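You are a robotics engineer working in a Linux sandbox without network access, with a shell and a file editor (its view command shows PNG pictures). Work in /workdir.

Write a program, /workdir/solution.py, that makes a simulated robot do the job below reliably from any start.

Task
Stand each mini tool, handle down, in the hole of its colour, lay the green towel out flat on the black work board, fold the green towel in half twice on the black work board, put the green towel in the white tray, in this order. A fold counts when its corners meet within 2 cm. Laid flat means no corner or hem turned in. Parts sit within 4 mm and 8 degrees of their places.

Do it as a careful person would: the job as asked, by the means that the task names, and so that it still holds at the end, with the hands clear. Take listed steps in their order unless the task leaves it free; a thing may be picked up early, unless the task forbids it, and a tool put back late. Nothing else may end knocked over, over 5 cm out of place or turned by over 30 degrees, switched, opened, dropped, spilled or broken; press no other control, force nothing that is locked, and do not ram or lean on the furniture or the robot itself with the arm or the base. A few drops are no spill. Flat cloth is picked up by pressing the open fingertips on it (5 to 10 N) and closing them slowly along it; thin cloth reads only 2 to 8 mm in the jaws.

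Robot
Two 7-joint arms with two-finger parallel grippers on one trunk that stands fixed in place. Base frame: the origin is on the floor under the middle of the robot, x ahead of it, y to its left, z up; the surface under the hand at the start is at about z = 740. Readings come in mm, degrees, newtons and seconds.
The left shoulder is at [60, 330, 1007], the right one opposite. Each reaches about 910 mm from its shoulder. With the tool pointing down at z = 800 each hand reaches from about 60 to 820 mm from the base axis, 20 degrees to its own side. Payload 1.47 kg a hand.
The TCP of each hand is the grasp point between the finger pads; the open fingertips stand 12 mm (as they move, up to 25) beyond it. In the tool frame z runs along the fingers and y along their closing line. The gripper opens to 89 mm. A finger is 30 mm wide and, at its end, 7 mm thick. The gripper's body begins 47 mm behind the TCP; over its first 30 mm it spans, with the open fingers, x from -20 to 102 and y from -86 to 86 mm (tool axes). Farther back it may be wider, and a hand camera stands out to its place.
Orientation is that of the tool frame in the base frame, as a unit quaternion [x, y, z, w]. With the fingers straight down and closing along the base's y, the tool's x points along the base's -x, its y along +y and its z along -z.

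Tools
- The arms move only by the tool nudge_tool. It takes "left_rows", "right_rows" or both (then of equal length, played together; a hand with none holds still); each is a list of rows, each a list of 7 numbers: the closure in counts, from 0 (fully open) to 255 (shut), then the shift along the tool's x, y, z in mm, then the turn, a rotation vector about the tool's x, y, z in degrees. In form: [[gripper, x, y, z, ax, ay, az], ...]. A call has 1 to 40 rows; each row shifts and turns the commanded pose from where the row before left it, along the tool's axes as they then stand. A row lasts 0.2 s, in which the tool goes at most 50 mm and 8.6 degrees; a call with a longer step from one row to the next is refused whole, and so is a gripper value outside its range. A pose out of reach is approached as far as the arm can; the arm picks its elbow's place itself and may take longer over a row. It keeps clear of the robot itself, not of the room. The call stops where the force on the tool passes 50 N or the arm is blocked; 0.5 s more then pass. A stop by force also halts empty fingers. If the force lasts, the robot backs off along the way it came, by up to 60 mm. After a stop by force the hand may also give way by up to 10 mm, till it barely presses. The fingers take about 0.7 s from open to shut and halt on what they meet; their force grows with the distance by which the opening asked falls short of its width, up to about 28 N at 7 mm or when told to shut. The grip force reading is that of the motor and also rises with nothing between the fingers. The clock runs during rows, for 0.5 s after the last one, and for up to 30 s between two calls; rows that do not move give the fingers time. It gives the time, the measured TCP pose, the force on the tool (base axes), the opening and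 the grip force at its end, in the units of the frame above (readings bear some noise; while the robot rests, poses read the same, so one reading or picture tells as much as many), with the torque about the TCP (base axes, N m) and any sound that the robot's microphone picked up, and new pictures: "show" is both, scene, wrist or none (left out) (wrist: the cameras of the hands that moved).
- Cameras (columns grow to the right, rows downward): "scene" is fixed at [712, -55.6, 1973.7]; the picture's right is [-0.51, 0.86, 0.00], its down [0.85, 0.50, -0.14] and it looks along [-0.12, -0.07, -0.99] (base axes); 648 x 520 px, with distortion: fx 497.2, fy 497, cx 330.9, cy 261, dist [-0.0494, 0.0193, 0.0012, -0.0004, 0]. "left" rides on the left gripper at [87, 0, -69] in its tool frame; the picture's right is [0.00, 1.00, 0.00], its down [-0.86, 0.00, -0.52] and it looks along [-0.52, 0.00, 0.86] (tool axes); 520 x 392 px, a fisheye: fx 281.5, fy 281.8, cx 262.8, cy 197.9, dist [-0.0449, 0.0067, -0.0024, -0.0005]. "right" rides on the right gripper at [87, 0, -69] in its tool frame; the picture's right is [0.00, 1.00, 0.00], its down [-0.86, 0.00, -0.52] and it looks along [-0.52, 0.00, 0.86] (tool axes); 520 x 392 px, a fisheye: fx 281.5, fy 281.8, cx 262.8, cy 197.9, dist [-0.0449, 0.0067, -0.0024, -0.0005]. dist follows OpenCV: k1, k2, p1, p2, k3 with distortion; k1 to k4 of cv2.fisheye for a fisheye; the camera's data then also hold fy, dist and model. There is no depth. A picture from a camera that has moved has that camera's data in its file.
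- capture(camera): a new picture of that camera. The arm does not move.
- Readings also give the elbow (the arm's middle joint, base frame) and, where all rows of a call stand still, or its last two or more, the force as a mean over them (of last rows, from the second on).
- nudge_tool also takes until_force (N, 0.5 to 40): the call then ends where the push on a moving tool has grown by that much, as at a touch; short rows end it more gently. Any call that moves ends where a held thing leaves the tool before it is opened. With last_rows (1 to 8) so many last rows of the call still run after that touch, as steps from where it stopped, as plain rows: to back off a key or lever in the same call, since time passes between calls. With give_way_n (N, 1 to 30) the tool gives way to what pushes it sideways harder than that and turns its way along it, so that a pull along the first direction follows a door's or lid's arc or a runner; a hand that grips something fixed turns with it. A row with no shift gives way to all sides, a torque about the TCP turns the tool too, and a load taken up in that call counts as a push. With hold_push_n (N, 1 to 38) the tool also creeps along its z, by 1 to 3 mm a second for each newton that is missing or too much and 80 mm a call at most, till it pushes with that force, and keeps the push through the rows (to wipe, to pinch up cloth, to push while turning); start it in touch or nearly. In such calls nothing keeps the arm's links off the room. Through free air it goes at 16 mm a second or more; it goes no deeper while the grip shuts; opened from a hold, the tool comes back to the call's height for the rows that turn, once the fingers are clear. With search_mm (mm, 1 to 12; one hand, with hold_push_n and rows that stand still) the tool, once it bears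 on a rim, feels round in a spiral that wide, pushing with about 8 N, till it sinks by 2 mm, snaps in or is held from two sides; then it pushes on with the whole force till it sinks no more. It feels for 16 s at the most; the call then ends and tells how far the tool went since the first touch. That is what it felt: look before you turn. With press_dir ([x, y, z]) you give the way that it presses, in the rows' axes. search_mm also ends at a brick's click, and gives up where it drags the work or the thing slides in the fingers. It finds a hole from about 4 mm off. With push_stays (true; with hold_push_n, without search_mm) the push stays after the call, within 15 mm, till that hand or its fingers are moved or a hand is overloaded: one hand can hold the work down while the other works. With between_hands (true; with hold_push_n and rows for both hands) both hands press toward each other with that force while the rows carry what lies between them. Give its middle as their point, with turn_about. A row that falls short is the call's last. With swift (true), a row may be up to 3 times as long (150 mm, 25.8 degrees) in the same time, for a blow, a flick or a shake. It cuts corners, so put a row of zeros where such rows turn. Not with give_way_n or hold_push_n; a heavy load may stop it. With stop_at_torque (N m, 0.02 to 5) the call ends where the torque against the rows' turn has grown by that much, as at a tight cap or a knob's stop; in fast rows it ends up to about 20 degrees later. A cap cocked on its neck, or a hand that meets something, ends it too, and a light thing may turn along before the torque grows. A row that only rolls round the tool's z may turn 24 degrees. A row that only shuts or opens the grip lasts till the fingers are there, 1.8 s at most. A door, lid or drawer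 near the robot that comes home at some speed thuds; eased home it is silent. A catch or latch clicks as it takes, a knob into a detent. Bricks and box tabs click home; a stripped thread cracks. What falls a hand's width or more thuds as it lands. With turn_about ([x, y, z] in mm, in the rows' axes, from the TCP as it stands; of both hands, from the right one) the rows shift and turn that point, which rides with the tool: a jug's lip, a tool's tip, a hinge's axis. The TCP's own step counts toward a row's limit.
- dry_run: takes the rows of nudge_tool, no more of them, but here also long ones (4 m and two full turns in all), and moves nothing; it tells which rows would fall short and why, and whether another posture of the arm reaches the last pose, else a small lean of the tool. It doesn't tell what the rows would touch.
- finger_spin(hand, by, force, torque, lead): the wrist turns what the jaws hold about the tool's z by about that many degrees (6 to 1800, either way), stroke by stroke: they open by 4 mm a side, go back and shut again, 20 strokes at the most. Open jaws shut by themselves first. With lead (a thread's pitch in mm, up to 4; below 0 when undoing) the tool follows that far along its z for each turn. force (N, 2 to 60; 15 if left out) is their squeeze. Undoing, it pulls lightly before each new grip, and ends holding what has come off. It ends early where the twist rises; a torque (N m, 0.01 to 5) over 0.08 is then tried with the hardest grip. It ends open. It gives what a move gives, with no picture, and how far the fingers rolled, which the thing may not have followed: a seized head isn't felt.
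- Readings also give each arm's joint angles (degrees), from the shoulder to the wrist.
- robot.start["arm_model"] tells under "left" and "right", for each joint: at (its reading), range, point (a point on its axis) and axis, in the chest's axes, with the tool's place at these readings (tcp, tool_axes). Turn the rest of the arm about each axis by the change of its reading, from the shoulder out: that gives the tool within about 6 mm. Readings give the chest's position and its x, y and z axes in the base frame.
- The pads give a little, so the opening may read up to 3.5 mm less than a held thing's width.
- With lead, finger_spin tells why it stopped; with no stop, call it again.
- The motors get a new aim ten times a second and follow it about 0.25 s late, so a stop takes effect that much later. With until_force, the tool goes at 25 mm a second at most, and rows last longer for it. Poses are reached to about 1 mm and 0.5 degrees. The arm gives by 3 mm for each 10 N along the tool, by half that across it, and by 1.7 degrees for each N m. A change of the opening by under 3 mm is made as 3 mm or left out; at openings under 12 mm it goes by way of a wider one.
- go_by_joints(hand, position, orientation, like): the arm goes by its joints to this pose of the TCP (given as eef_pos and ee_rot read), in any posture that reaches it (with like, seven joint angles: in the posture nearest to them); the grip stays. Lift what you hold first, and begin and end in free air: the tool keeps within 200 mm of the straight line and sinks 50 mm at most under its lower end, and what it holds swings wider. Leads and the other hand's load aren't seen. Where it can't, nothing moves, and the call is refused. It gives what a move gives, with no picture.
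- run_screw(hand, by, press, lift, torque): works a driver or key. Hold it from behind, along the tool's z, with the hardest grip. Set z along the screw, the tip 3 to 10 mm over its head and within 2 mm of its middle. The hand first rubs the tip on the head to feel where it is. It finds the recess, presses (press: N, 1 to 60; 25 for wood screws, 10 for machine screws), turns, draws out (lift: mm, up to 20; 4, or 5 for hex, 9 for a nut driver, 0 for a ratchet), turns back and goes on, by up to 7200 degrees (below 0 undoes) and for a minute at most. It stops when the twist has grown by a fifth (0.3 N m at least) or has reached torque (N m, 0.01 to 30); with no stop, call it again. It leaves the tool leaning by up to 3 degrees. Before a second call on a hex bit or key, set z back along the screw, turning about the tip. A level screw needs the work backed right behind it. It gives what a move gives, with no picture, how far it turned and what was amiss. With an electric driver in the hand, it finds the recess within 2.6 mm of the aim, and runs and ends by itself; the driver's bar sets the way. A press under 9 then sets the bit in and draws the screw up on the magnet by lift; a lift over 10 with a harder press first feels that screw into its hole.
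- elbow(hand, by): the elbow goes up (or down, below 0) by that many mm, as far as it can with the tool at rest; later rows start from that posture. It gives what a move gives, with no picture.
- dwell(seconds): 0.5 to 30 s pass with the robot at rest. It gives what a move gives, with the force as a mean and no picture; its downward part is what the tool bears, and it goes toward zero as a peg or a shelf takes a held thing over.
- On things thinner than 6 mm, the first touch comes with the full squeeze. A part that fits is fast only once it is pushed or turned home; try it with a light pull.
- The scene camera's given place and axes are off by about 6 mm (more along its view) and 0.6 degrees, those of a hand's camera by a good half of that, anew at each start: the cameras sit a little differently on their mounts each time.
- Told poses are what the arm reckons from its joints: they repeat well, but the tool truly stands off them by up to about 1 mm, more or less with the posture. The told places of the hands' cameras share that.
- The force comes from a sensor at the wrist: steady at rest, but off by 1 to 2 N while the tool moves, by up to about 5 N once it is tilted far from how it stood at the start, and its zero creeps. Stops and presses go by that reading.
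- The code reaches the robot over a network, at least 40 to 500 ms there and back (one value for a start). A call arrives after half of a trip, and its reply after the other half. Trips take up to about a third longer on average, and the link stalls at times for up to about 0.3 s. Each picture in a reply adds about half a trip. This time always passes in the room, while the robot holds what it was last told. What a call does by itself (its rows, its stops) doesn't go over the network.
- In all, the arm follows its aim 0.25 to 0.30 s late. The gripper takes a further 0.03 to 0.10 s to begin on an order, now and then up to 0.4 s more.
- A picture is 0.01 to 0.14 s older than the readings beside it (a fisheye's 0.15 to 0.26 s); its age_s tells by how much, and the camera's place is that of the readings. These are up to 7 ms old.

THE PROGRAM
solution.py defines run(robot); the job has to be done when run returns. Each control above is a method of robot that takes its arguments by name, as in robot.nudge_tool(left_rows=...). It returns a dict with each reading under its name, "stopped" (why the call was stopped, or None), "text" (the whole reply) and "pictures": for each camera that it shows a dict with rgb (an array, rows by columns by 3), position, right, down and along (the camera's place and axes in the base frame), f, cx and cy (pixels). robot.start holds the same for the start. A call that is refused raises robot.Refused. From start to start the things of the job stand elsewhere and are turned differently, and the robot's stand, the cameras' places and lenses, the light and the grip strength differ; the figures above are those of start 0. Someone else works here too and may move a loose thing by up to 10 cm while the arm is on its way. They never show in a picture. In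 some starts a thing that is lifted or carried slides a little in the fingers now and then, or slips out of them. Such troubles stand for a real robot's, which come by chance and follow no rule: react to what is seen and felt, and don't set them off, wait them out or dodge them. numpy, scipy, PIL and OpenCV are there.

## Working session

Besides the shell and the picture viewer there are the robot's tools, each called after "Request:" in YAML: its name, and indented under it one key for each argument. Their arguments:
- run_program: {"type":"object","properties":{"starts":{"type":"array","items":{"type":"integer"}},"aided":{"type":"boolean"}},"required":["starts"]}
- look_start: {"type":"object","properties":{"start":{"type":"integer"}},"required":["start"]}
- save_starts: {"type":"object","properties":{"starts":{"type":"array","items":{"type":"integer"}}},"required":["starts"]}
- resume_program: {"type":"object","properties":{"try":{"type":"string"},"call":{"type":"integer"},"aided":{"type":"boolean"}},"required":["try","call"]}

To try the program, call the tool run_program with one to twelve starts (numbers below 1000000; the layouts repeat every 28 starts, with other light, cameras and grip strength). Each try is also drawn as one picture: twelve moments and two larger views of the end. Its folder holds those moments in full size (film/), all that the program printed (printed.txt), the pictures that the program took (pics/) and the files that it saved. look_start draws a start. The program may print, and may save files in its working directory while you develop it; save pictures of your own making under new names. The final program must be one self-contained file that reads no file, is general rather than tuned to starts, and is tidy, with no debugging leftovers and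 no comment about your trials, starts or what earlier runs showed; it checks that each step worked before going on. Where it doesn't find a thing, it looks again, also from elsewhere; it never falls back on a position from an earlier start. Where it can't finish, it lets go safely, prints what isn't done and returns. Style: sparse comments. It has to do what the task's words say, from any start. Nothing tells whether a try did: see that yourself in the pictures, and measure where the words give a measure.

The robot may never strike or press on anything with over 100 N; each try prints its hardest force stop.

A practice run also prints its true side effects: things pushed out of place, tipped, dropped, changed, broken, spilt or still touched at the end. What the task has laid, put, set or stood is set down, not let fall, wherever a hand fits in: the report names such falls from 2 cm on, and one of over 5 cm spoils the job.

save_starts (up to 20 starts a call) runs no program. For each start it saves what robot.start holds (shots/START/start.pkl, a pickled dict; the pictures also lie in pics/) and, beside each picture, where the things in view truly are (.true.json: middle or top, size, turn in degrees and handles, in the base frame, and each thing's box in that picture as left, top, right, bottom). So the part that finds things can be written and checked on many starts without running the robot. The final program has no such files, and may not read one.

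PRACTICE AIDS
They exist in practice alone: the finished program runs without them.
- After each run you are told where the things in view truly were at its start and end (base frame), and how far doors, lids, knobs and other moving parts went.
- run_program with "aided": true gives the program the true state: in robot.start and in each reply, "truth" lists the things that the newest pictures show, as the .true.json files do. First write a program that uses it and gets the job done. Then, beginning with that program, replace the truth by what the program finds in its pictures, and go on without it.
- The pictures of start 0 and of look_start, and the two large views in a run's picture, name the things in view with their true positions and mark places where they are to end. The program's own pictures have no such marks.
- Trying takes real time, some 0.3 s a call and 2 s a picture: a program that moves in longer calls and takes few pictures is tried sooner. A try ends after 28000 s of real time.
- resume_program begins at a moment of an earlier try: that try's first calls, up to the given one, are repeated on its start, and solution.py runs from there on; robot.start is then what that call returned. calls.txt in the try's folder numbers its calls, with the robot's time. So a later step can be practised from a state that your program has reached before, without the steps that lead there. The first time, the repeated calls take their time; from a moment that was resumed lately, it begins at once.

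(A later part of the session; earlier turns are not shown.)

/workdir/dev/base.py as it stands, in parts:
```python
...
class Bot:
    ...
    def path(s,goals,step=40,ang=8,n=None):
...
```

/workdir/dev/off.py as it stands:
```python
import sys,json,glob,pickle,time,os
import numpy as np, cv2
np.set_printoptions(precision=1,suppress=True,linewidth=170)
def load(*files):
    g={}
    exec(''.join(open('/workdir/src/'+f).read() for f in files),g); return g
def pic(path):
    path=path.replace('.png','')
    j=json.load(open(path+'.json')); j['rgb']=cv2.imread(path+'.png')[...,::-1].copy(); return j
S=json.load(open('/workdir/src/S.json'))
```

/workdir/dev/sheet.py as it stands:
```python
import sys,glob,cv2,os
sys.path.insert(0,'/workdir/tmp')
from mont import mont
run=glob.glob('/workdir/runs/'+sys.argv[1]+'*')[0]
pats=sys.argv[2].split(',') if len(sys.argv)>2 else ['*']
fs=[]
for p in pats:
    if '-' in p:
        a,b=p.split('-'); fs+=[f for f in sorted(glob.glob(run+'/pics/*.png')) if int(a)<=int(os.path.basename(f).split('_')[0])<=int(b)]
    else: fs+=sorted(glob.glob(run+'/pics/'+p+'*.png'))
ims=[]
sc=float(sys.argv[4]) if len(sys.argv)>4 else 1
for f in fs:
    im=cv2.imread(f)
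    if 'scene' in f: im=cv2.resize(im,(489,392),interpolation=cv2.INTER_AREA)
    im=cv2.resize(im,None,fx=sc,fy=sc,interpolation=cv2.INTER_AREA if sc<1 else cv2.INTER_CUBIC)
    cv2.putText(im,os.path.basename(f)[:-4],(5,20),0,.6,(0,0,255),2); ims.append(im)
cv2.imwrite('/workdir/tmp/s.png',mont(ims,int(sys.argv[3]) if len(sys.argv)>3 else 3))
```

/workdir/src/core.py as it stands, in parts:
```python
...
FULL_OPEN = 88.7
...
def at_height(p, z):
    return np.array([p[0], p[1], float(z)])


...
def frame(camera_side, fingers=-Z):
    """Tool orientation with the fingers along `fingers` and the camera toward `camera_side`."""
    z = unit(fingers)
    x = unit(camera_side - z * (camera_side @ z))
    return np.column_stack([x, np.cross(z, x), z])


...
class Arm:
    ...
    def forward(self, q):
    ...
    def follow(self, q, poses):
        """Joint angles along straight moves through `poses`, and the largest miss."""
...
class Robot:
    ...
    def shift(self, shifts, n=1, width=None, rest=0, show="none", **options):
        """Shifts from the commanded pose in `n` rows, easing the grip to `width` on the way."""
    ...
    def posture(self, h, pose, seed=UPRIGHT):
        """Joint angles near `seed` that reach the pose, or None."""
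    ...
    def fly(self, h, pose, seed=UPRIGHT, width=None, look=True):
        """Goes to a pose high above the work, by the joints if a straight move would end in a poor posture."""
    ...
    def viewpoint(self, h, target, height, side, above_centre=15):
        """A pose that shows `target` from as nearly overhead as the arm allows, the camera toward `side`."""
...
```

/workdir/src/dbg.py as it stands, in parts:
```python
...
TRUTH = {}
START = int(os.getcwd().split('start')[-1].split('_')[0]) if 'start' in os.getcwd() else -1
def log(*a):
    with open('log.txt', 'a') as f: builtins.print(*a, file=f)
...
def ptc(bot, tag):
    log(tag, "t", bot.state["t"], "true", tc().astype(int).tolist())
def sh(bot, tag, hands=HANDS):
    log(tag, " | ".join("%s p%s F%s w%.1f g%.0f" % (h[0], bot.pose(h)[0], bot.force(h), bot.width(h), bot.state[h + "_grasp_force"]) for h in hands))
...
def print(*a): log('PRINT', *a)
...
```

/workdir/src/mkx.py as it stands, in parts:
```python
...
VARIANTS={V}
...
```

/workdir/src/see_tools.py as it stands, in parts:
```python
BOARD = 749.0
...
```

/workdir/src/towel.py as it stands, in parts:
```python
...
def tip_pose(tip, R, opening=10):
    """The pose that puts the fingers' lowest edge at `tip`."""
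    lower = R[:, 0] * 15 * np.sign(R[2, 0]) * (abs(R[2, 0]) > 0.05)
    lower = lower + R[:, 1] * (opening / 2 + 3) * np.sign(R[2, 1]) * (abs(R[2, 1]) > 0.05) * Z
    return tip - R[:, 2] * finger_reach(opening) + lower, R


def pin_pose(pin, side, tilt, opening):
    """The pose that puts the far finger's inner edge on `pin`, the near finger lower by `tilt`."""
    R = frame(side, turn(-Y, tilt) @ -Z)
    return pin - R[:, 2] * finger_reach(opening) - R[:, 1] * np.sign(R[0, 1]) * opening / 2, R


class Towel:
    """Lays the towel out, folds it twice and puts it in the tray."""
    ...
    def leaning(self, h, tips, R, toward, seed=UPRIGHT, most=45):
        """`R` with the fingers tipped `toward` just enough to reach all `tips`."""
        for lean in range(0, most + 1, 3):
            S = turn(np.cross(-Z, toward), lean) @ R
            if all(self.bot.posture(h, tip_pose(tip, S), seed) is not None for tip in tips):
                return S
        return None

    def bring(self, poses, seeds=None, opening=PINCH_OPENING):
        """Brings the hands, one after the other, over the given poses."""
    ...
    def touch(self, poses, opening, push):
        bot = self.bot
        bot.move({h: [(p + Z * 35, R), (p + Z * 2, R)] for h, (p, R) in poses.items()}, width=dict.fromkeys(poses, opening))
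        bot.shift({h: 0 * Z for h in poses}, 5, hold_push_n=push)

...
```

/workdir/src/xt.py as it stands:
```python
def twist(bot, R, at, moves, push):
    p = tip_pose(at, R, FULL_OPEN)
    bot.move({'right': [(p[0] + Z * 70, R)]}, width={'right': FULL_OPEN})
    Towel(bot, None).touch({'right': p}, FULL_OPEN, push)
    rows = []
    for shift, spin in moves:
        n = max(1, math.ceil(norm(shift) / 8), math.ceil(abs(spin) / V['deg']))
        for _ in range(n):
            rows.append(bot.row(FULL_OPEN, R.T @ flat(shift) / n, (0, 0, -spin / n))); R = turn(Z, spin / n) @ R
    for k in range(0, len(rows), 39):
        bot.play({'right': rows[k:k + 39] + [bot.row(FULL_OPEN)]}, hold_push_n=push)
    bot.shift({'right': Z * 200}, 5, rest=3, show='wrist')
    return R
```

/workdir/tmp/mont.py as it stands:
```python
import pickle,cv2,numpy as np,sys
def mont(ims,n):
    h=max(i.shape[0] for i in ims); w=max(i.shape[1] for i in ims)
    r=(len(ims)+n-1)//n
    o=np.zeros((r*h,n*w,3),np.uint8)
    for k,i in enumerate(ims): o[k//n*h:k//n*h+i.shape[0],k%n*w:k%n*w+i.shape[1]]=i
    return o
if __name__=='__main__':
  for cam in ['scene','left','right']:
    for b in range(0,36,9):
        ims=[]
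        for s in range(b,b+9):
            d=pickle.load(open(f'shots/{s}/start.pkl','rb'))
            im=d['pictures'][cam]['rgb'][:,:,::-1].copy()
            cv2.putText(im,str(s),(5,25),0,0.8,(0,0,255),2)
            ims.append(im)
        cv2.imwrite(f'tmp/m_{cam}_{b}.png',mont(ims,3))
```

View /workdir/start0/pics/000_scene.png

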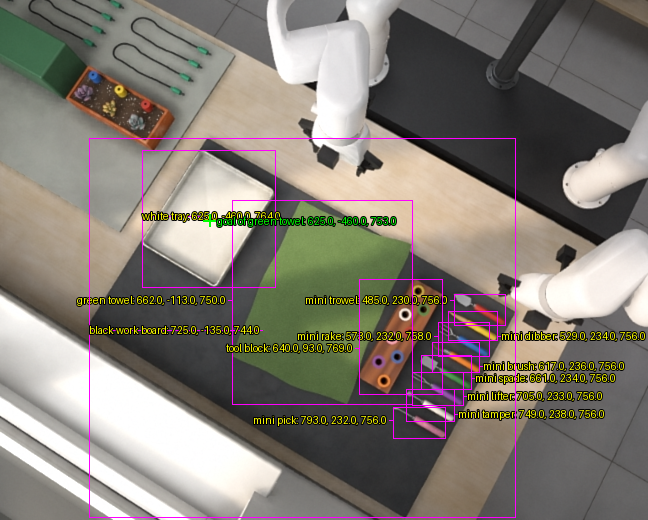

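```bash
cd /workdir; tail -22 runs/034_start127/log.txt | cut -c1-220; tail -4 runs/034_start127/calls.txt; tail -12 runs/034_start118/log.txt | head -8| cut -c1-200; cat src/see_tools.py; python3 dev/sheet.py 034_start118 3-9 2 1.3
```

```text
  over t 99.5 true [[361, -36, 754], [355, -335, 755], [367, -339, 755], [363, -40, 759]]
  laid t 105.8 true [[472, -33, 751], [462, -333, 754], [469, -336, 750], [480, -36, 750]]
  look t 115.9 centre [ 572.8 -190. ] yaw -2.7 [210.2 213.7] [301.2 310. ] area 0.502 true [[471, -32], [463, -333], [470, -336], [480, -36]] err [101.8  -5.8]
GAP1 fold1 [9, -4] [7, -3]  real 285
  look t 134.2 centre [ 587.1 -143.5] yaw 1.3 [301.2 308.2] [213.9 211. ] area 0.499 true [[737, -32], [437, -43], [434, -50], [734, -40]] err [   1.6 -102.3]
  overhang [14.5 18.1] edge 445.8 t 134.2 true [[737, -32, 751], [437, -43, 754], [434, -50, 750], [734, -40, 750]]
  look t 145.3 centre [ 584.1 -142.8] yaw 1.1 [299.1 311.2] [212.8 210.1] area 0.500 true [[735, -32], [436, -41], [433, -48], [732, -40]] err [   0.1 -102.5]
  overhang [12.3 13.3] edge 445.8 t 145.3 true [[735, -32, 751], [436, -41, 754], [433, -48, 750], [732, -40, 750]]
^^^^
  File "solution.py", line 301, in fly
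    self.note(self.api.go_by_joints(hand=h, position=[float(c) for c in pose[0]], like=[float(a) for a in q],
              ~~~~~~~~~~~~~~~~~~~~~^^^^^^^^^^^^^^^^^^^^^^^^^^^^^^^^^^^^^^^^^^^^^^^^^^^^^^^^^^^^^^^^^^^^^^^^^^
                                    orientation=Rotation.from_matrix(pose[1]).as_quat().tolist()))
                                    ^^^^^^^^^^^^^^^^^^^^^^^^^^^^^^^^^^^^^^^^^^^^^^^^^^^^^^^^^^^^^
           ~~~~~~~~~~~~^^
Refused: it found no way there; nothing moved

PRINT CRASH
48 141.3 s nudge_tool
49 142.9 s nudge_tool
50 145.3 s nudge_tool
51 151.2 s nudge_tool
    T.lay_out(); T.first_fold(); T.second_fold(); V['tray'] and T.into_tray()
    ~~~~~~~~~^^
  File "solution.py", line 920, in lay_out
    seen = self.look()
  File "solution.py", line 346, in g
    r = f(self, *a, **k)
  File "solution.py", line 835, in look
    around = self.block.centre - Y * 235 if self.seen is None else self.seen.centre


BOARD = 749.0
BLOCK_TOP, BLOCK_HALF = BOARD + 40, np.array([134.0, 38.0])
HOLES = np.array([[-112 + 32 * k, 16 if k % 2 else -16, 0] for k in range(8)], float)
HOLE_DEPTH, RING_RADIUS = 32, 14.5
HANDLE_LENGTH, HANDLE_RADIUS = 80, 7


def tint(rgb):
    rgb = np.asarray(rgb, np.float32) + 2
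    return rgb / rgb.sum(-1, keepdims=True)


def tint_gap(rgb, colour, pale):
    """Distance in tint to `colour`, which sheen may bleach and shade may deepen."""
    seen, wanted = tint(rgb) - 1 / 3, tint(colour) - 1 / 3
    strength = np.clip(seen @ wanted / (wanted @ wanted + 1e-9), pale, 1.6)
    return np.linalg.norm(seen - strength[..., None] * wanted, axis=-1)


def peaks(score, size, count):
    rows, cols = np.nonzero(score == cv2.dilate(score, np.ones((size, size), np.uint8)))
    order = np.argsort(-score[rows, cols])[:count]
    return np.column_stack([cols, rows])[order]


def trace_ring(cam, centre):
    """The ring's exact centre, the share of its rim that is seen, and its colour."""
    angles, radii = np.arange(36) * math.pi / 18, np.arange(11, 18.1, 0.25)
    out = np.column_stack([np.cos(angles), np.sin(angles), 0 * angles])
    for _ in range(3):
        rays = cam.sample(centre + out[:, None] * radii[:, None]).astype(np.float32)
        edge = np.linalg.norm(np.gradient(cv2.GaussianBlur(rays, (7, 1), 0), axis=1), axis=-1)
        miss = radii[edge.argmax(1)] - RING_RADIUS
        shift = np.zeros(3)
        for tolerance in (3, 1.5, 1):
            good = (abs(miss - out @ shift) < tolerance) & (edge.max(1) > 1)
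            shift = np.linalg.solve(out[good].T @ out[good] + 0.2 * np.eye(3), out[good].T @ miss[good])
        centre = centre + shift
    return centre, good.mean(), np.median(rays[good, 3], axis=0) if good.any() else np.zeros(3)


def find_rings(cam, around, half):
    grid = Grid(at_height(around, BLOCK_TOP), half, half, 1.5)
    image = np.sqrt(cam.sample(grid.points).astype(np.float32))
    gx, gy = cv2.Sobel(image, -1, 1, 0), cv2.Sobel(image, -1, 0, 1)
    xx, yy, xy = (gx * gx).sum(-1), (gy * gy).sum(-1), (gx * gy).sum(-1)
    y, x = np.mgrid[-12:13, -12:13] * grid.step
    r, angle = np.hypot(x, y), np.arctan2(y, x)
    rims = np.exp(-(r - RING_RADIUS) ** 2 / 2) + np.exp(-(r - 8.5) ** 2 / 2)
    score = (cv2.filter2D((xx - yy) / (xx + yy + 20), -1, rims * np.cos(2 * angle))
             + cv2.filter2D(2 * xy / (xx + yy + 20), -1, rims * np.sin(2 * angle)))
    rings = [trace_ring(cam, grid.point(cell)) for cell in peaks(score, 13, 16)]
    return [(centre, colour) for centre, share, colour in rings if share > 0.6]


def fit_pose(model, seen):
    a, b = model - model.mean(0), seen - seen.mean(0)
    R = turn(Z, math.degrees(math.atan2(np.cross(a, b)[:, 2].sum(), (a * b).sum())))
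    return seen.mean(0) - R @ model.mean(0), R


class Block:
    def __init__(self, centre, R, rings):
        self.centre, self.R, self.rings = centre, R, rings
        self.holes = centre + HOLES @ R.T

    def clearance(self, point):
        return float((abs((point - self.centre) @ self.R)[:2] - BLOCK_HALF).max())


def find_block(cam, around, half, colours=None):
    """The block that fits most rings; with `colours`, only rings of the hole's colour count."""
    rings = find_rings(cam, around, half)
    if len(rings) < 3:
        return None
    centres = np.array([centre for centre, _ in rings])
    fits = np.ones((8, len(rings)), bool)
    if colours is not None:
        gaps = np.array([tint_gap([colour for _, colour in rings], c, 0.4) for c in colours])
        fits = gaps < gaps.min(0) + 0.03
    best = {}
    for i, j in itertools.combinations(range(len(rings)), 2):
        apart = norm(centres[i] - centres[j])
        for k, m in itertools.permutations(range(8), 2):
            if fits[k, i] and fits[m, j] and abs(norm(HOLES[k] - HOLES[m]) - apart) < 2 + apart / 30:
                centre, R = fit_pose(HOLES[[k, m]], centres[[i, j]])
                if colours is not None or R[0, 0] > 0:
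                    near = np.linalg.norm((centre + HOLES @ R.T)[:, None] - centres, axis=-1) < 5
                    best = max(best, dict(zip(*np.nonzero(near & fits))), key=len)
    if len(best) < (7 if colours is None else 3):
        return None
    return Block(*fit_pose(HOLES[list(best)], centres[list(best.values())]), {k: rings[i] for k, i in best.items()})


def calibrate(views):
    """Mount errors that make all (hand, camera, block) views agree, and the block they then show."""
    marks = [(HANDS.index(h), cam, HOLES[list(block.rings)], cam.project([c for c, _ in block.rings.values()]))
             for h, cam, block in views]
    spread = np.tile([3, 3, 3, 0.4, 0.4, 0.4], 2)

    def misses(x):
        centre, R = x[12:15], turn(Z, x[15])
        seen = [cam.corrected(x[6 * k:6 * k + 6]).on_level(pixels, centre[2]) - centre - holes @ R.T
                for k, cam, holes, pixels in marks]
        return np.r_[np.concatenate(seen)[:, :2].ravel(), x[:12] / spread, centre[2] - BLOCK_TOP]

    first = views[0][2]
    x = least_squares(misses, np.r_[np.zeros(12), first.centre, heading(first.R[:, 0])], loss="soft_l1").x
    return dict(zip(HANDS, (x[:6], x[6:12]))), Block(at_height(x[12:14], BLOCK_TOP), turn(Z, x[15]), first.rings)


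def handle_likeness(image, colours, k):
    gaps = np.array([tint_gap(image, c, 0.95) for c in colours])
    light = image.astype(np.float32).max(-1)
    least = 0.5 if np.ptp(tint(colours[k])) < 0.1 else 0.25
    bright = np.clip((light / colours[k].max() - least) / 0.1 + 0.5, 0, 1)
    return (bright * np.clip(2 - gaps[k] / 0.04, 0, 1) * (gaps[k] < gaps.min(0) + 0.01)).astype(np.float32)


def find_handle(cam, colours, k, around, half, z=BOARD + HANDLE_RADIUS):
    """Middle of the lying handle of colour `k` and its direction toward the tool's head, or None."""
    grid = Grid(at_height(around, z), half, half, 2)
    like, seen = handle_likeness(cam.sample(grid.points), colours, k), cam.sees(grid.points)
    like, unknown = like * seen, np.maximum(like, ~seen)
    y, x = np.mgrid[-25:26, -25:26] * grid.step
    best = (0, None, None)
    for angle in np.radians(np.arange(0, 180, 7.5)):
        along, across = abs(y * math.cos(angle) + x * math.sin(angle)), abs(x * math.cos(angle) - y * math.sin(angle))
        bar, beside = (along < 40) & (across < 5.5), (along < 40) & (abs(across - 13) < 3)
        beyond = (abs(along - 47) < 3) & (across < 5.5)
        scores = (cv2.filter2D(like, -1, bar / bar.sum() - 0.4 * beyond / beyond.sum())
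                  - cv2.filter2D(unknown, -1, 1.5 * beside / beside.sum()))
        _, score, _, cell = cv2.minMaxLoc(scores)
        if score > best[0]:
            best = (score, grid.point(cell), grid.u * math.cos(angle) + grid.v * math.sin(angle))
    score, middle, axis = best
    if score < 0.45:
        return None
    for _ in range(3):
        patch = Grid(middle, 70, 11, 1, axis)
        like = handle_likeness(cam.sample(patch.points), colours, k)
        full = np.clip(like.sum(1) / 12, 1e-3, 1)
        first = int(np.convolve(full, np.ones(HANDLE_LENGTH + 6), "valid").argmax())
        rows = np.arange(first, first + HANDLE_LENGTH + 6)
        sides = (like[rows] @ np.arange(23)) / (like[rows].sum(1) + 1e-6)
        centre = np.average(rows, weights=full[rows])
        slope, offset = np.polyfit(rows - centre, sides, 1, w=full[rows])
        middle, axis = patch.point([offset, centre]), unit(patch.u + slope * patch.v)
    if full[rows].sum() < 0.75 * HANDLE_LENGTH:
        return None
    points = Grid(middle, 66, 19, 1, axis).points
    image = np.sqrt(cam.sample(points).astype(np.float32))
    left, right = image[:, :3].mean(1, keepdims=True), image[:, -3:].mean(1, keepdims=True)
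    neck = (np.minimum(abs(image - left).sum(-1), abs(image - right).sum(-1)) * cam.sees(points))[:, 13:-13].max(1)
    return middle, axis if np.median(neck[-21:]) > np.median(neck[:21]) else -axis
```

View /workdir/tmp/s.png

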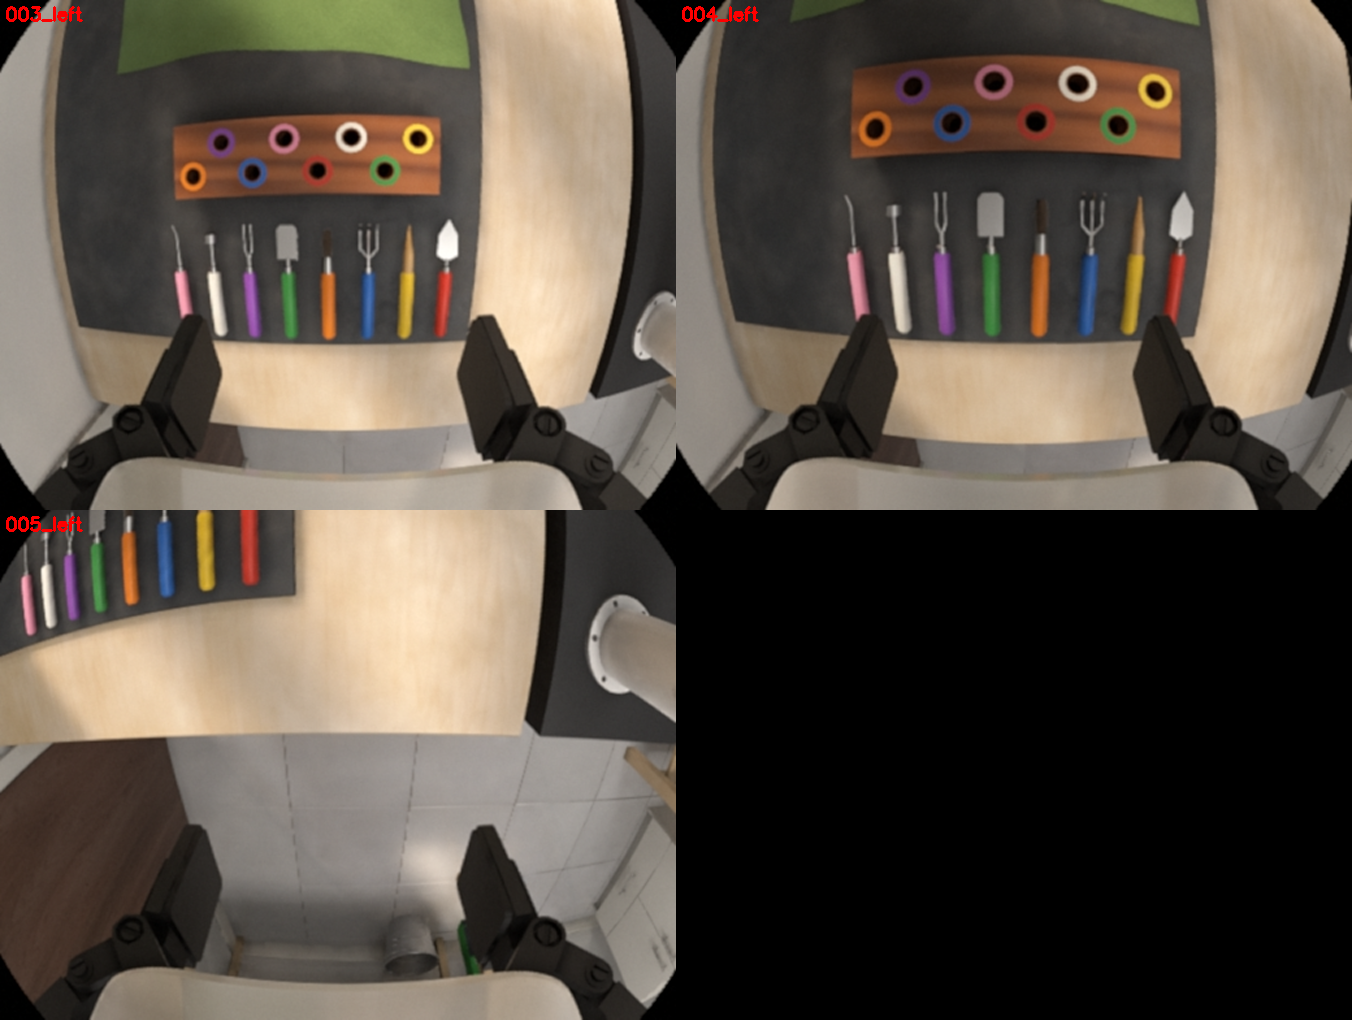

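```bash
cd /workdir; cat > tmp/k.py <<'E'
import sys; sys.path.insert(0,'/workdir/dev')
from off import *
g=load('core.py','see_tools.py','tools.py','see_towel.py','towel.py'); globals().update({k:v for k,v in g.items() if not k.startswith('__')})
st=pickle.load(open('/workdir/shots/0/start.pkl','rb'))
class A: start=st
bot=Robot(A)
for h,ys,sides in (('left',(110,10,-90),(-Y,Y)),('right',(-60,-160,-260,-330),(-Y,Y,X))):
  for side in sides:
    for y in ys:
        pose=pin_pose(np.array([465,y,752.]),side,14,45) if side[0]==0 else tip_pose(np.array([560,y,752.]),frame(X))
        out=[]
        for p in (pose,(at_height(pose[0],990),pose[1])):
            q=bot.posture(h,p); out.append(None if q is None else q.round())
        print(h,side,y,*out)
E
python3 tmp/k.py; grep -h "TEXT" runs/03[34]*/log.txt
```

```text
left [-0. -1. -0.] 110 [ 22.  12.   6. 144. -35.  14. -28.] [ 19. -16.  14. 133.  -5.  51. -55.]
left [-0. -1. -0.] 10 [ 33.  20.   8. 131. -33.  21. -20.] [ 22.  -4.  22. 120. -10.  53. -41.]
left [-0. -1. -0.] -90 [ 42.  30.   8. 114. -30.  30. -16.] [ 30.  12.  24. 102. -19.  60. -28.]
left [0. 1. 0.] 110 [ 25.  12.   4. 144. -34.  13. 151.] [ 16. -16.  17. 133.  -4.  51. 124.]
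left [0. 1. 0.] 10 [ 37.  20.   4. 131. -31.  21. 159.] [ 21.  -4.  23. 120. -10.  53. 139.]
left [0. 1. 0.] -90 [ 46.  30.   4. 114. -26.  29. 162.] [ 31.  12.  23. 102. -18.  60. 152.]
right [-0. -1. -0.] -60 [ 31.  16.   4. 138. -33.  17. 155.] [ 18. -10.  20. 127.  -6.  52. 132.]
right [-0. -1. -0.] -160 [ 18.   9.   4. 150. -34.  10. 144.] [ 13. -21.  13. 138.  -2.  50. 117.]
right [-0. -1. -0.] -260 [  6.   5.   1. 157. -23.   4. 120.] [  7. -28.   4. 144.  -1.  50. 102.]
right [-0. -1. -0.] -330 [ -0.   4.   0. 160.   1.   3.  89.] [  2. -30.  -2. 145.  -1.  51.  91.]
right [0. 1. 0.] -60 [ 28.  16.   7. 138. -35.  17. -23.] [ 20. -10.  18. 127.  -7.  52. -48.]
right [0. 1. 0.] -160 [ 16.   9.   5. 149. -34.  10. -36.] [ 17. -21.   9. 138.  -3.  50. -62.]
right [0. 1. 0.] -260 [  6.   5.   1. 157. -23.   4. -60.] [ 11. -28.   0. 144.  -3.  51. -76.]
right [0. 1. 0.] -330 [  0.   4.  -0. 160.  -1.   3. -89.] [ -2. -30.   2. 145.   1.  51. -91.]
right [1. 0. 0.] -60 [ 31.  33.  -3. 105.   3.  42.  27.] [26. 18.  2. 90. -1. 72. 29.]
right [1. 0. 0.] -160 [ 23.  27.  -5. 115.   4.  38.  16.] [ 18.  10.   1. 101.  -0.  69.  19.]
right [1. 0. 0.] -260 [  5.  23.   3. 121.  -2.  36.   9.] [ 11.   6.  -3. 106.   0.  68.   8.]
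right [1. 0. 0.] -330 [ -0.  23.  -0. 122.   0.  36.  -0.] [ -0.   5.  -0. 107.  -0.  68.  -0.]
   TEXT t 163.9 right hand out of reach, approached as far as the arm can: row 7 (row 7: joint 7 at its end (1 is at the shoulder); short by 0.0 mm and 1.0 degrees)
   TEXT t 234.1 right hand out of reach, approached as far as the arm can: row 2 (row 2: the arm can't take that pose from this posture; short by 2.0 mm and 4.0 degrees)
```

```bash
cd /workdir; cat > tmp/k.py <<'E'
import sys; sys.path.insert(0,'/workdir/dev')
from off import *
g=load('core.py','see_tools.py','tools.py','see_towel.py','towel.py'); globals().update({k:v for k,v in g.items() if not k.startswith('__')})
st=pickle.load(open('/workdir/shots/0/start.pkl','rb'))
class A: start=st
bot=Robot(A)
for seed in [(-45,20,45,120,-25,50),(40,20,-40,120,25,50),(80,-25,-50,125,-25,75)]:
 print(seed)
 for h,ys,sides in (('left',(110,-90),(-Y,)),('right',(-60,-270),(-Y,Y))):
  for side in sides:
    for y in ys:
        pose=pin_pose(np.array([465,y,752.]),side,14,45)
        high=(at_height(pose[0],990),pose[1])
        q=bot.posture(h,high,seed)
        if q is None: print(h,y,'none'); continue
        out=[q.round()]
        for p in (pose,pin_pose(np.array([465,y,752.]),side,2,0),tip_pose(np.array([450,y,935.]),frame(side)),tip_pose(np.array([640,y,760.]),frame(side))):
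            tr,m=bot.arms[h].follow(q,[p]); q=tr[-1]; out.append(q.round() if m<1 else None)
            if p is pose: el=bot.arms[h].forward(q)[2][3]
        print(h,side[1],y,*[str(o).replace('.','') for o in out[:3]+out[4:]],el.round())
E
python3 tmp/k.py
```

```text
(-45, 20, 45, 120, -25, 50)
left -1.0 110 [-24 -26  52 132  18  53 -72] [-97 -18 134 145  21  12 -70] [-110  -22  140  131   24   32  -78] [-129  -49  140   87   36   57  -90] [ 112.  208. 1274.]
left -1.0 -90 [ -0  20  60 101 -32  64 -20] [ 12  39  42 111 -58  43   0] [  8  47  47  99 -44  52 -16] None [ 263.  250. 1209.]
right -1.0 -60 [-30 -23  63 127  17  53 114] [-92 -24 134 139  26  16 112] [-105  -27  139  125   28   36  104] [-127  -53  140   81   36   60   96] [ 102. -179. 1260.]
right -1.0 -270 [-44 -43  46 142  35  60  71] [-107  -10  125  157   36    6   74] [-110  -18  122  142   31   30   76] [-32  46  46  98 -40  54 120] [ 125. -266. 1291.]
right 1.0 -60 [-25 -20  59 127  12  52 -62] [-93 -23 135 139  23  15 -66] [-107  -26  141  126   26   35  -74] [-128  -52  142   81   35   59  -84] [ 106. -183. 1262.]
right 1.0 -270 [-29 -35  35 143  23  54 -99] [-41   7  42 155 -45   7 -46] [-46  15  52 143 -26  28 -62] [-32  46  46  98 -40  54 -60] [ 141. -353. 1293.]
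(40, 20, -40, 120, 25, 50)
left -1.0 110 [ 63 -17 -27 132 -20  53 -43] [ 61  14 -28 146  -8  10 -49] [ 45  17 -16 132   7  30 -66] [ 35  43 -18  89  15  51 -78] [ 137.  243. 1281.]
left -1.0 -90 [ 79  12 -29 103  -6  58 -37] [ 74  32 -24 115   3  26 -38] [ 60  36 -15 102  11  42 -51] None [ 136.  146. 1229.]
right -1.0 -60 [ 67 -11 -26 127 -17  53 140] [ 64  17 -25 140  -7  14 136] [ 48  21 -14 127   7  32 119] [ 36  46 -15  82  14  54 107] [ 139. -221. 1273.]
right -1.0 -270 [ 37 -31 -24 143 -19  53 115] [ 37   5 -28 159  -4   3 104] [ 30   9 -21 144   7  26  94] [ 24  37 -21 100  17  47  85] [ 132. -306. 1295.]
right 1.0 -60 [ 66 -11 -26 127 -17  53 -40] [ 63  17 -25 140  -7  14 -43] [ 48  21 -13 127   7  32 -60] [ 36  46 -15  82  13  54 -72] [ 140. -222. 1273.]
right 1.0 -270 [ 50 -35 -35 143 -29  56 -58] [ 49   6 -37 158   6   3 -83] [ 43  11 -33 143  12  26 -91] [  34   40  -33   99   27   49 -101] [ 130. -297. 1295.]
(80, -25, -50, 125, -25, 75)
left -1.0 110 [ 92 -26 -52 131 -35  60 -32] [ 82  18 -45 145  19  11 -69] [ 68  21 -38 132  23  32 -77] [ 50  49 -39  87  34  56 -89] [ 115.  211. 1275.]
left -1.0 -90 [ 96  16 -50 103   2  57 -42] [ 85  36 -36 114  19  28 -49] [ 72  39 -29 101  23  45 -58] None [ 107.  125. 1218.]
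right -1.0 -60 [ 85 -13 -43 126 -23  55 144] [ 77  20 -37 140   9  14 124] [ 62  23 -28 126  17  33 112] [ 45  49 -28  81  25  56 101] [ 122. -201. 1269.]
right -1.0 -270 [ 42 -32 -28 143 -23  54 117] [ 42   5 -32 159  -0   3 101] [ 35  10 -26 144   9  26  92] [ 28  38 -26 100  21  47  82] [ 131. -303. 1295.]
right 1.0 -60 [ 97 -17 -54 126 -28  57 -32] [ 84  22 -43 139  20  15 -64] [ 71  25 -36 126  24  34 -73] [ 50  51 -36  81  33  58 -83] [ 110. -187. 1264.]
right 1.0 -270 [ 75 -50 -51 140 -48  70 -42] [ 102  -31 -103  151  -79   29  -22] [ 110  -39 -104  139  -59   45  -40] [ 141  -52 -123   97  -50   59  -55] [ 145. -475. 1253.]
```

```bash
cd /workdir; cat > tmp/k.py <<'E'
import sys; sys.path.insert(0,'/workdir/dev')
from off import *
g=load('core.py','see_tools.py','tools.py','see_towel.py','towel.py'); globals().update({k:v for k,v in g.items() if not k.startswith('__')})
st=pickle.load(open('/workdir/shots/0/start.pkl','rb'))
class A: start=st
bot=Robot(A)
for seed in [(100,-45,-75,135,-50,70),(-70,45,-110,135,-50,70),(-60,30,60,135,-50,70),(-70,45,70,135,-50,70)]:
 print(seed)
 for h,ys,sides in (('right',(-60,-170,-270),(-Y,Y)),):
  for side in sides:
    for y in ys:
        pose=pin_pose(np.array([465,y,752.]),side,14,45)
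        high=(at_height(pose[0],990),pose[1])
        q=bot.posture(h,high,seed)
        if q is None: print(h,y,'none'); continue
        out=[q.round()]
        for p in (pose,pin_pose(np.array([465,y,752.]),side,2,0),tip_pose(np.array([450,y,935.]),frame(side)),tip_pose(np.array([640,y,760.]) if side[1]<0 else np.array([750,y-240,980.]),frame(side))):
            tr,m=bot.arms[h].follow(q,[p]); q=tr[-1]; out.append(q.round() if m<1 else None)
            if p is pose: el=bot.arms[h].forward(q)[2][3]
        print(h,side[1],y,*[str(o).replace('.','') for o in out[:3]+out[4:]],el.round())
E
python3 tmp/k.py
```

```text
(100, -45, -75, 135, -50, 70)
right -1.0 -60 [114 -27 -66 125 -40  63 156] None [ 157  -38 -121  123  -50   45  158] [ 169  -61 -124   79  -52   67  141] [ 232. -360. 1249.]
right -1.0 -170 [ 92 -41 -54 135 -46  67 150] [ 132  -24 -115  146  -71   26  168] [ 133  -34 -112  134  -52   42  149] [ 156  -52 -129   92  -46   59  132] [ 188. -399. 1267.]
right -1.0 -270 [ 77 -52 -52 140 -50  71 139] [ 101  -36 -101  150  -83   34  159] [ 109  -42 -103  139  -62   48  142] [ 140  -54 -121   97  -53   61  127] [ 144. -497. 1238.]
right 1.0 -60 [123 -38 -69 123 -51  71 -16] [ 149  -41 -112  133  -77   45    2] [ 150  -48 -111  122  -61   54  -15] None [ 262. -393. 1217.]
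right 1.0 -170 [102 -51 -58 134 -55  76 -24] [ 120  -46 -101  144  -85   47   -6] [ 126  -51 -102  132  -68   56  -23] None [ 215. -491. 1204.]
right 1.0 -270 [ 86 -61 -55 139 -57  80 -35] [ 96 -59 -95 150 -92  55 -20] [106 -60 -96 137 -74  63 -32] None [ 140. -575. 1156.]
(-70, 45, -110, 135, -50, 70)
right -1.0 -60 [-153   10 -169  127   -9   52  133] [-156  -16 -170  138  -37   18  158] [-167  -21 -160  126  -16   33  135] [-167  -46 -163   82  -15   54  123] [ 176. -267. 1274.]
right -1.0 -170 [-167   22 -169  139   -2   50  115] None [-169  -13 -170  138   -6   28  117] None [ 152. -304. 1289.]
right -1.0 -270 [  71  113 -141  135   85  134   39] [108 113 -90 152 111  99  50] [ 90 110 -99 137 100 109  47] [  59  101 -103   95  100  104   57] [ 28. -57. 893.]
right 1.0 -60 [-169   11 -154  127   -5   52  -50] [-166  -17 -160  137  -43   20  -17] [-166  -21 -161  126  -15   33  -45] None [ 185. -280. 1273.]
right 1.0 -170 [-166   22 -169  139   -2   50  -65] None [-169  -13 -170  138   -6   28  -63] None [ 152. -304. 1289.]
right 1.0 -270 [  72  112 -140  135   84  132 -141] [ 108  112  -89  152  111   99 -130] [  90  109  -98  137   99  108 -133] None [ 28. -55. 897.]
(-60, 30, 60, 135, -50, 70)
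right -1.0 -60 [-84  16 127 126 -27  57 147] [-96 -22 138 139  19  15 117] [-110  -25  145  126   23   34  108] [-130  -51  145   81   32   58   98] [ 111. -189. 1264.]
right -1.0 -170 [-103   31  135  137  -35   59  141] [-106  -12  135  152   13    7  107] [-119  -16  142  138   19   29   98] [-134  -45  141   93   33   53   85] [ 123. -245. 1286.]
right -1.0 -270 [-117   41  136  142  -38   62  130] [-119   -7  134  158   18    4   87] [-123  -13  134  143   20   27   84] [-137  -45  135   98   38   53   72] [ 128. -286. 1294.]
right 1.0 -60 [-51  48 111 122 -59  79 -11] [-36  53  76 132 -85  57   4] [-34  59  76 121 -70  64 -11] None [ 286. -432. 1172.]
right 1.0 -170 [-74  57 121 133 -59  81 -21] [-62  57  83 144 -90  57  -6] [-56  60  82 132 -74  64 -20] None [ 224. -524. 1162.]
right 1.0 -270 [-92  64 125 139 -59  83 -34] [-84  64  86 150 -95  60 -21] [-75  65  85 137 -77  68 -31] None [ 139. -589. 1131.]
(-70, 45, 70, 135, -50, 70)
right -1.0 -60 [-69  24 116 125 -37  61 154] [  3  19  32 136 -50  23 168] [ -6  26  40 125 -30  36 146] [ -1  52  37  81 -34  59 133] [ 197. -296. 1269.]
right -1.0 -170 [-93  37 129 136 -42  64 147] [-37  16  54 147 -62  19 163] [-40  27  60 135 -42  36 142] [-20  49  46  93 -40  56 129] [ 176. -362. 1280.]
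right -1.0 -270 [-109   47  131  141  -44   66  135] [-69  18  68 152 -69  17 152] [-66  30  71 140 -50  38 134] [-35  48  50  98 -43  56 122] [ 145. -416. 1279.]
right 1.0 -60 [-58  37 111 124 -49  70 -17] [-29  38  66 133 -75  43   2] [-29  46  67 122 -59  52 -16] None [ 257. -385. 1224.]
right 1.0 -170 [-82  47 123 134 -52  72 -26] [-57  38  76 144 -81  39  -7] [-52  45  74 133 -63  51 -25] None [ 206. -461. 1231.]
right 1.0 -270 [-99  56 127 140 -53  75 -39] [-82  47  82 150 -88  44 -20] [-73  50  80 138 -68  54 -35] None [ 142. -538. 1203.]
```

```bash
cd /workdir; cat > tmp/lay.py <<'E'
import json,glob,numpy as np
S=json.load(open('/workdir/src/S.json'))
for k in range(28):
    T={}
    for f in glob.glob('/workdir/shots/%d/pics/*.true.json'%k):
        j=json.load(open(f)); j=j if isinstance(j,list) else j.get('things',j)
        for t in j: T.setdefault(t['name'],t)
    c=np.array(T['green towel']['own_corners']); s=S[str(k)]
    a,b=c[0],c[3]; ys=[a[1]+(b[1]-a[1])*(x-a[0])/(b[0]-a[0])-s-55 for x in (506,774)]
    a,b=c[1],c[2]; yt=[a[1]+(b[1]-a[1])*(x-a[0])/(b[0]-a[0])-s+350 for x in (485,765)]
    print(k,s,(c[:,:2]-[0,s]).astype(int).tolist(),'under block',np.round(ys),'tray gap',np.round(yt),T.get('tool block',{}).get('centre'))
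E
python3 tmp/lay.py; ls runs | grep -E "start(8|36|64|7|35|63|9|14|42|27)$"
```

```text
0 0 [[427, 11], [468, -287], [887, -232], [846, 65]] under block [-34.   1.] tray gap [ 65. 102.] [640.0, 93.0, 769.0]
1 0 [[512, -18], [506, -318], [929, -331], [934, -31]] under block [-73. -81.] tray gap [33. 24.] [640.0, 93.0, 769.0]
2 0 [[466, -32], [502, -329], [922, -284], [886, 14]] under block [-83. -53.] tray gap [19. 49.] [640.0, 93.0, 769.0]
3 -50 [[407, -32], [476, -323], [888, -229], [818, 63]] under block [-64.  -2.] tray gap [29. 93.] [640.0, 43.0, 769.0]
4 0 [[402, 14], [425, -285], [846, -256], [822, 44]] under block [-34. -14.] tray gap [69. 88.] [640.0, 93.0, 769.0]
5 100 [[419, 32], [433, -267], [855, -250], [839, 50]] under block [-19.  -8.] tray gap [85. 96.] None
6 0 [[460, -11], [447, -311], [869, -333], [882, -33]] under block [-68. -82.] tray gap [37. 22.] None
7 0 [[386, -10], [464, -299], [873, -189], [792, 96]] under block [-34.  36.] tray gap [ 57. 132.] [644.0, 109.0, 770.0]
8 0 [[480, 63], [452, -236], [872, -279], [899, 20]] under block [  5. -22.] tray gap [111.  82.] [641.0, 94.0, 770.0]
9 0 [[418, -43], [513, -328], [915, -195], [816, 88]] under block [-69.  19.] tray gap [ 13. 105.] [640.0, 95.0, 770.0]
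10 0 [[440, 25], [454, -275], [876, -260], [863, 40]] under block [-28. -18.] tray gap [76. 86.] [640.0, 93.0, 769.0]
11 0 [[477, -7], [453, -306], [874, -345], [898, -46]] under block [-65. -90.] tray gap [41. 15.] None
12 -100 [[531, 27], [492, -270], [911, -329], [949, -32]] under block [-24. -62.] tray gap [81. 42.] [640.0, -7.0, 769.0]
13 0 [[422, -30], [456, -328], [876, -284], [842, 14]] under block [-76. -48.] tray gap [25. 54.] [640.0, 93.0, 769.0]
14 -100 [[398, -20], [470, -311], [880, -209], [804, 78]] under block [-49.  16.] tray gap [ 43. 112.] [638.0, -10.0, 770.0]
15 -50 [[494, 19], [486, -281], [908, -298], [917, 3]] under block [-36. -47.] tray gap [69. 58.] [640.0, 43.0, 769.0]
16 -100 [[437, 20], [459, -280], [881, -254], [859, 46]] under block [-31. -14.] tray gap [72. 89.] [640.0, -7.0, 769.0]
17 0 [[417, 43], [414, -256], [835, -265], [838, 36]] under block [-13. -18.] tray gap [92. 86.] [640.0, 93.0, 769.0]
18 0 [[490, 29], [484, -271], [906, -284], [913, 16]] under block [-26. -35.] tray gap [79. 70.] [640.0, 93.0, 769.0]
19 -50 [[429, -5], [424, -305], [846, -317], [851, -17]] under block [-62. -70.] tray gap [43. 35.] [640.0, 43.0, 769.0]
20 0 [[425, -15], [444, -315], [866, -292], [846, 7]] under block [-66. -52.] tray gap [37. 52.] [640.0, 93.0, 769.0]
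21 0 [[387, -34], [432, -330], [850, -270], [804, 27]] under block [-72. -32.] tray gap [28. 68.] None
22 0 [[405, -55], [494, -341], [898, -217], [807, 69]] under block [-79.   4.] tray gap [ 6. 92.] None
23 0 [[443, 46], [405, -252], [822, -312], [862, -14]] under block [-18. -56.] tray gap [86. 46.] None
24 50 [[360, -83], [455, -358], [856, -232], [759, 51]] under block [-89.   1.] tray gap [ 1. 89.] [640.0, 143.0, 769.0]
25 50 [[399, 20], [399, -280], [821, -285], [821, 15]] under block [-36. -39.] tray gap [69. 66.] [640.0, 143.0, 769.0]
26 -100 [[454, 54], [434, -246], [855, -278], [875, 21]] under block [ -5. -26.] tray gap [100.  79.] None
27 50 [[397, -18], [468, -308], [878, -208], [804, 81]] under block [-46.  19.] tray gap [ 46. 114.] [640.0, 146.0, 770.0]
015_start42
017_start63
017_start64
```

```bash
cd /workdir; for r in 015_start42 017_start63 017_start64; do echo == $r; grep -vE "^ +File|\^\^|~~" runs/$r/log.txt | cut -c1-230 | head -14; sed -n 10,30p runs/$r/calls.txt | tr '\n' ';'; done; python3 dev/sheet.py 017_start63 19-50 4 0.75
```

```text
== 015_start42
{'g': 66, 'pitch': 0, 'back': 2, 'head': 15, 'push': 6, 'order': ['pick', 'tamper', 'dibber', 'lifter', 'rake', 'trowel'], 'off': [[0, 0], [0, 1], [0, 2], [0, 3], [0, -2], [0, -4]], 's': -100}
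   SHORT left 53 [  17.3   60.6   15.1   26.5    1.1  100.9 -116.6] t: 13.5 / left_eef_pos: [652.7, 36.9, 956.6] / left_ee_rot: [-0.318, 0.938, -0.045, -0.131] / left_contact_force: [0.0, 0.4, -0.1] / left_moment: [-0.06, 0.0, 0.0
   SHORT left 81 [  17.5   60.8   15.2   26.2    0.9  101.3 -117.5] t: 14.3 / left_eef_pos: [651.5, 36.7, 957.3] / left_ee_rot: [-0.31, 0.941, -0.045, -0.13] / left_contact_force: [0.2, 0.4, -0.1] / left_moment: [-0.06, 0.03, 0.01
   SHORT left 78 [  17.6   60.8   15.2   26.2    0.7  101.4 -118.3] t: 15.2 / left_eef_pos: [650.5, 36.3, 956.0] / left_ee_rot: [-0.302, 0.943, -0.043, -0.131] / left_contact_force: [0.3, 0.2, -0.1] / left_moment: [-0.03, 0.06, -0
pick lean 14 dz 1.6 w 14.0 27.8 F [ 0.3  0.4 -0.3] q [ 16.7  62.5  -1.4  55.8  -3.5  48.4 -71.7]
   pre zh 24.9 w 14.0 F [0.5 1.1 0.1] q [ -28.5   63.2   53.4  100.2   83.2   41.9 -154.3] true [653.0, -25.0, 865.0] 0
   stopped: stopped in row 19 (left hand): the force on the tool changed by as muc
   depth 31.4 [0.9 1.  1.3] [0.01, 0.0, -0.14]
   END [-0.4  0.5 37. ] tilt 0 [758.0, 894.0] t 36.5 real 79
tamper lean 2 dz 2.0 w 14.4 28.4 F [-0.1  0.  -0.2] q [ 15.3  64.4   1.7  49.1  -2.4  64.7 -73.2]
   pre zh 20.8 w 14.4 F [ 0.6  1.4 -0.2] q [ -25.    49.9   44.2  113.8   99.2   52.5 -164.2] true [589.0, -23.0, 858.0] 0
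   stopped: stopped in row 19 (left hand): the force on the tool changed by as muc
   depth 32.4 [0.8 1.  0.8] [0.01, 0.01, -0.14]
   END [-0.5  1.3 31. ] tilt 0 [757.0, 883.0] t 56.8 real 125
10 22.8 s nudge_tool;11 28.1 s nudge_tool;12 28.3 s capture;13 32.7 s nudge_tool;14 34.9 s nudge_tool;15 36.5 s nudge_tool;16 39.7 s nudge_tool;17 41.1 s nudge_tool;18 44.7 s nudge_tool;19 49.3 s nudge_tool;20 49.4 s capture;21 53.8 s nudge_tool;22 55.2 s nudge_tool;23 56.8 s nudge_tool;24 60.0 s nudge_tool;25 61.2 s nudge_tool;26 64.7 s nudge_tool;27 69.3 s nudge_tool;28 69.4 s capture;29 73.7 s nudge_tool;30 75.1 s nudge_tool;== 017_start63
{'d1': 15, 'in1': 7, 's': 0}
survey t 31.9 [643.6 108.6 789. ] 7.96 true [644.0, 109.0, 770.0] 8.0 err [ 1.   1.3 -0.8 -0.4  0.1 -0.3] [-1.3  0.3  6.1 -0.2 -0.1 -0.4] missing [3]
Traceback (most recent call last):
<run_path>.Trouble: the towel is not in sight

PRINT CRASH
10 28.1 s nudge_tool;11 31.9 s nudge_tool;12 37.3 s nudge_tool;13 39.2 s nudge_tool;14 41.5 s nudge_tool;15 45.0 s nudge_tool;16 48.2 s nudge_tool;17 51.5 s nudge_tool;== 017_start64
{'d1': 15, 'in1': 10, 'lean2': 12, 's': 0}
survey t 34.2 [640.8  94.4 789. ] 0.21 true [641.0, 94.0, 770.0] 0.0 err [ 0.5 -0.4  1.1 -0.2  0.4 -0.2] [ 0.2  1.4 -2.1  0.   0.  -0.3] missing []
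  look t 39.4 centre [ 674.3 -107.6] yaw -5.6 [419.1 419.1] [297.3 297.3] area 0.983 true [[480, 63], [452, -236], [872, -279], [899, 20]] err [-1.5  0.4]
  tray [ 626.3 -457.6] 0 true [625.0, -460.0, 764.0] edge 444.96714118923467
 SLIDE [ -1.8 -31.4] turn 6 to [ 672.5 -139.1]
  look t 66.0 centre [ 675.  -112.9] yaw -6.3 [412.7 404.4] [294.3 292.2] area 0.922 true [[481, 62], [463, -235], [867, -288], [893, 6]] err [-1.   0.9]
 SLIDE [ -2.5 -26.2] turn 6 to [ 672.5 -139.1]
  look t 90.2 centre [ 673.3 -112.6] yaw -6.4 [407.7 405.4] [294.6 291.9] area 0.921 true [[481, 62], [461, -235], [864, -289], [890, 7]] err [-0.7  1.1]
 SLIDE [ -0.8 -26.4] turn 6 to [ 672.5 -139.1]
  look t 115.2 centre [ 672.  -113.1] yaw -6.4 [406.6 401.4] [296.5 295.1] area 0.918 true [[481, 62], [461, -235], [865, -289], [888, 7]] err [-1.7  0.6]
 SLIDE [  0.5 -25.9] turn 6 to [ 672.5 -139.1]
  look t 138.4 centre [ 671.8 -112.4] yaw -6.0 [404.2 404.3] [294.5 295.5] area 0.917 true [[481, 62], [461, -235], [865, -289], [884, 10]] err [-1.   0.6]
Traceback (most recent call last):
10 28.3 s nudge_tool;11 29.3 s nudge_tool;12 32.8 s go_by_joints;13 34.2 s nudge_tool;14 39.4 s nudge_tool;15 42.2 s nudge_tool;16 45.9 s nudge_tool;17 49.1 s nudge_tool;18 51.1 s nudge_tool;19 53.2 s nudge_tool;20 54.9 s nudge_tool;21 56.3 s nudge_tool;22 57.7 s nudge_tool;23 60.7 s nudge_tool;24 64.2 s nudge_tool;25 66.0 s nudge_tool;26 69.4 s nudge_tool;27 72.8 s nudge_tool;28 74.9 s nudge_tool;29 76.9 s nudge_tool;30 78.5 s nudge_tool;
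```

View /workdir/tmp/s.png

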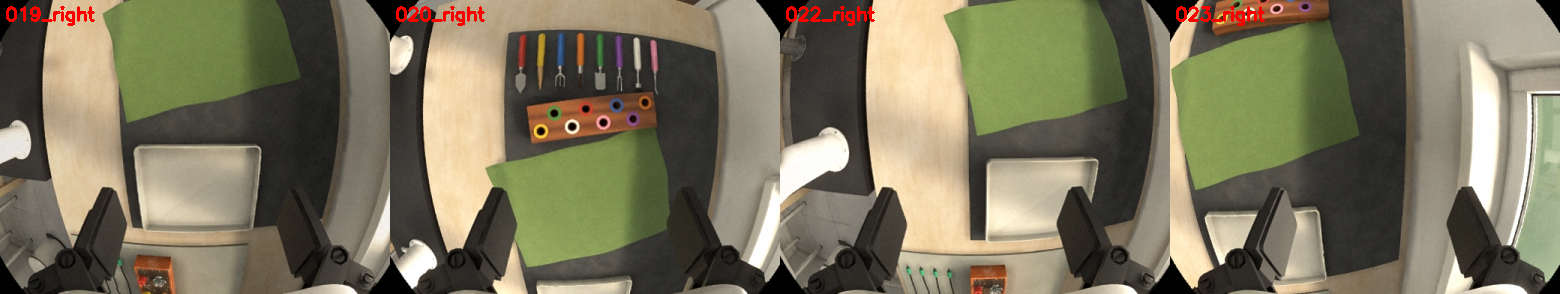

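```bash
cd /workdir; cat > src/x16.py <<'E'

def run(robot):
    V = VARIANTS[START]; bot = Robot(robot); T = Towel(bot, None); log(V)
    R = frame(Y); tip = np.array([*V['at'], BOARD + 2.]); d = np.array([*V['d'], 0.])
    R = T.leaning('right', [tip + Z * 120], R, X)
    poses = {'right': tip_pose(tip, R)}
    T.bring(poses, opening=8)
    T.touch(poses, 8, V['push']); sh(bot, 'touch', ['right'])
    for k in range(V['n']):
        bot.shift({'right': d}, 3, rest=2, hold_push_n=V['push'], show='wrist'); sh(bot, 'pull', ['right']); ptc(bot, ''); log(TRUTH.get('tool block', {}).get('centre'), TRUTH.get('tool block', {}).get('yaw'))
    bot.shift({'right': Z * 90}, 3)
    bot.fly('right', bot.viewpoint('right', np.array([660, -90 + V['s'], BOARD]), 450, Y, 13), width=FULL_OPEN)
    ptc(bot, 'end'); log(TRUTH.get('tool block', {}).get('centre'), TRUTH.get('tool block', {}).get('yaw'))
E
cd src; echo '{"64":{"at":[520,-205],"d":[-1,-12],"n":3,"push":14},"63":{"at":[790,-170],"d":[3,-14],"n":4,"push":14},"65":{"at":[790,-180],"d":[3,-12],"n":3,"push":9},"70":{"at":[790,-290],"d":[3,-12],"n":3,"push":14},"83":{"at":[790,-140],"d":[3,-12],"n":3,"push":20},"92":{"at":[520,-205],"d":[-1,-12],"n":3,"push":8}}' > v.json; python3 mkx.py v.json core.py dbg.py see_tools.py tools.py see_towel.py towel.py dbg_towel.py xt.py x16.py
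```

```text
built [64, 63, 65, 70, 83, 92]
```

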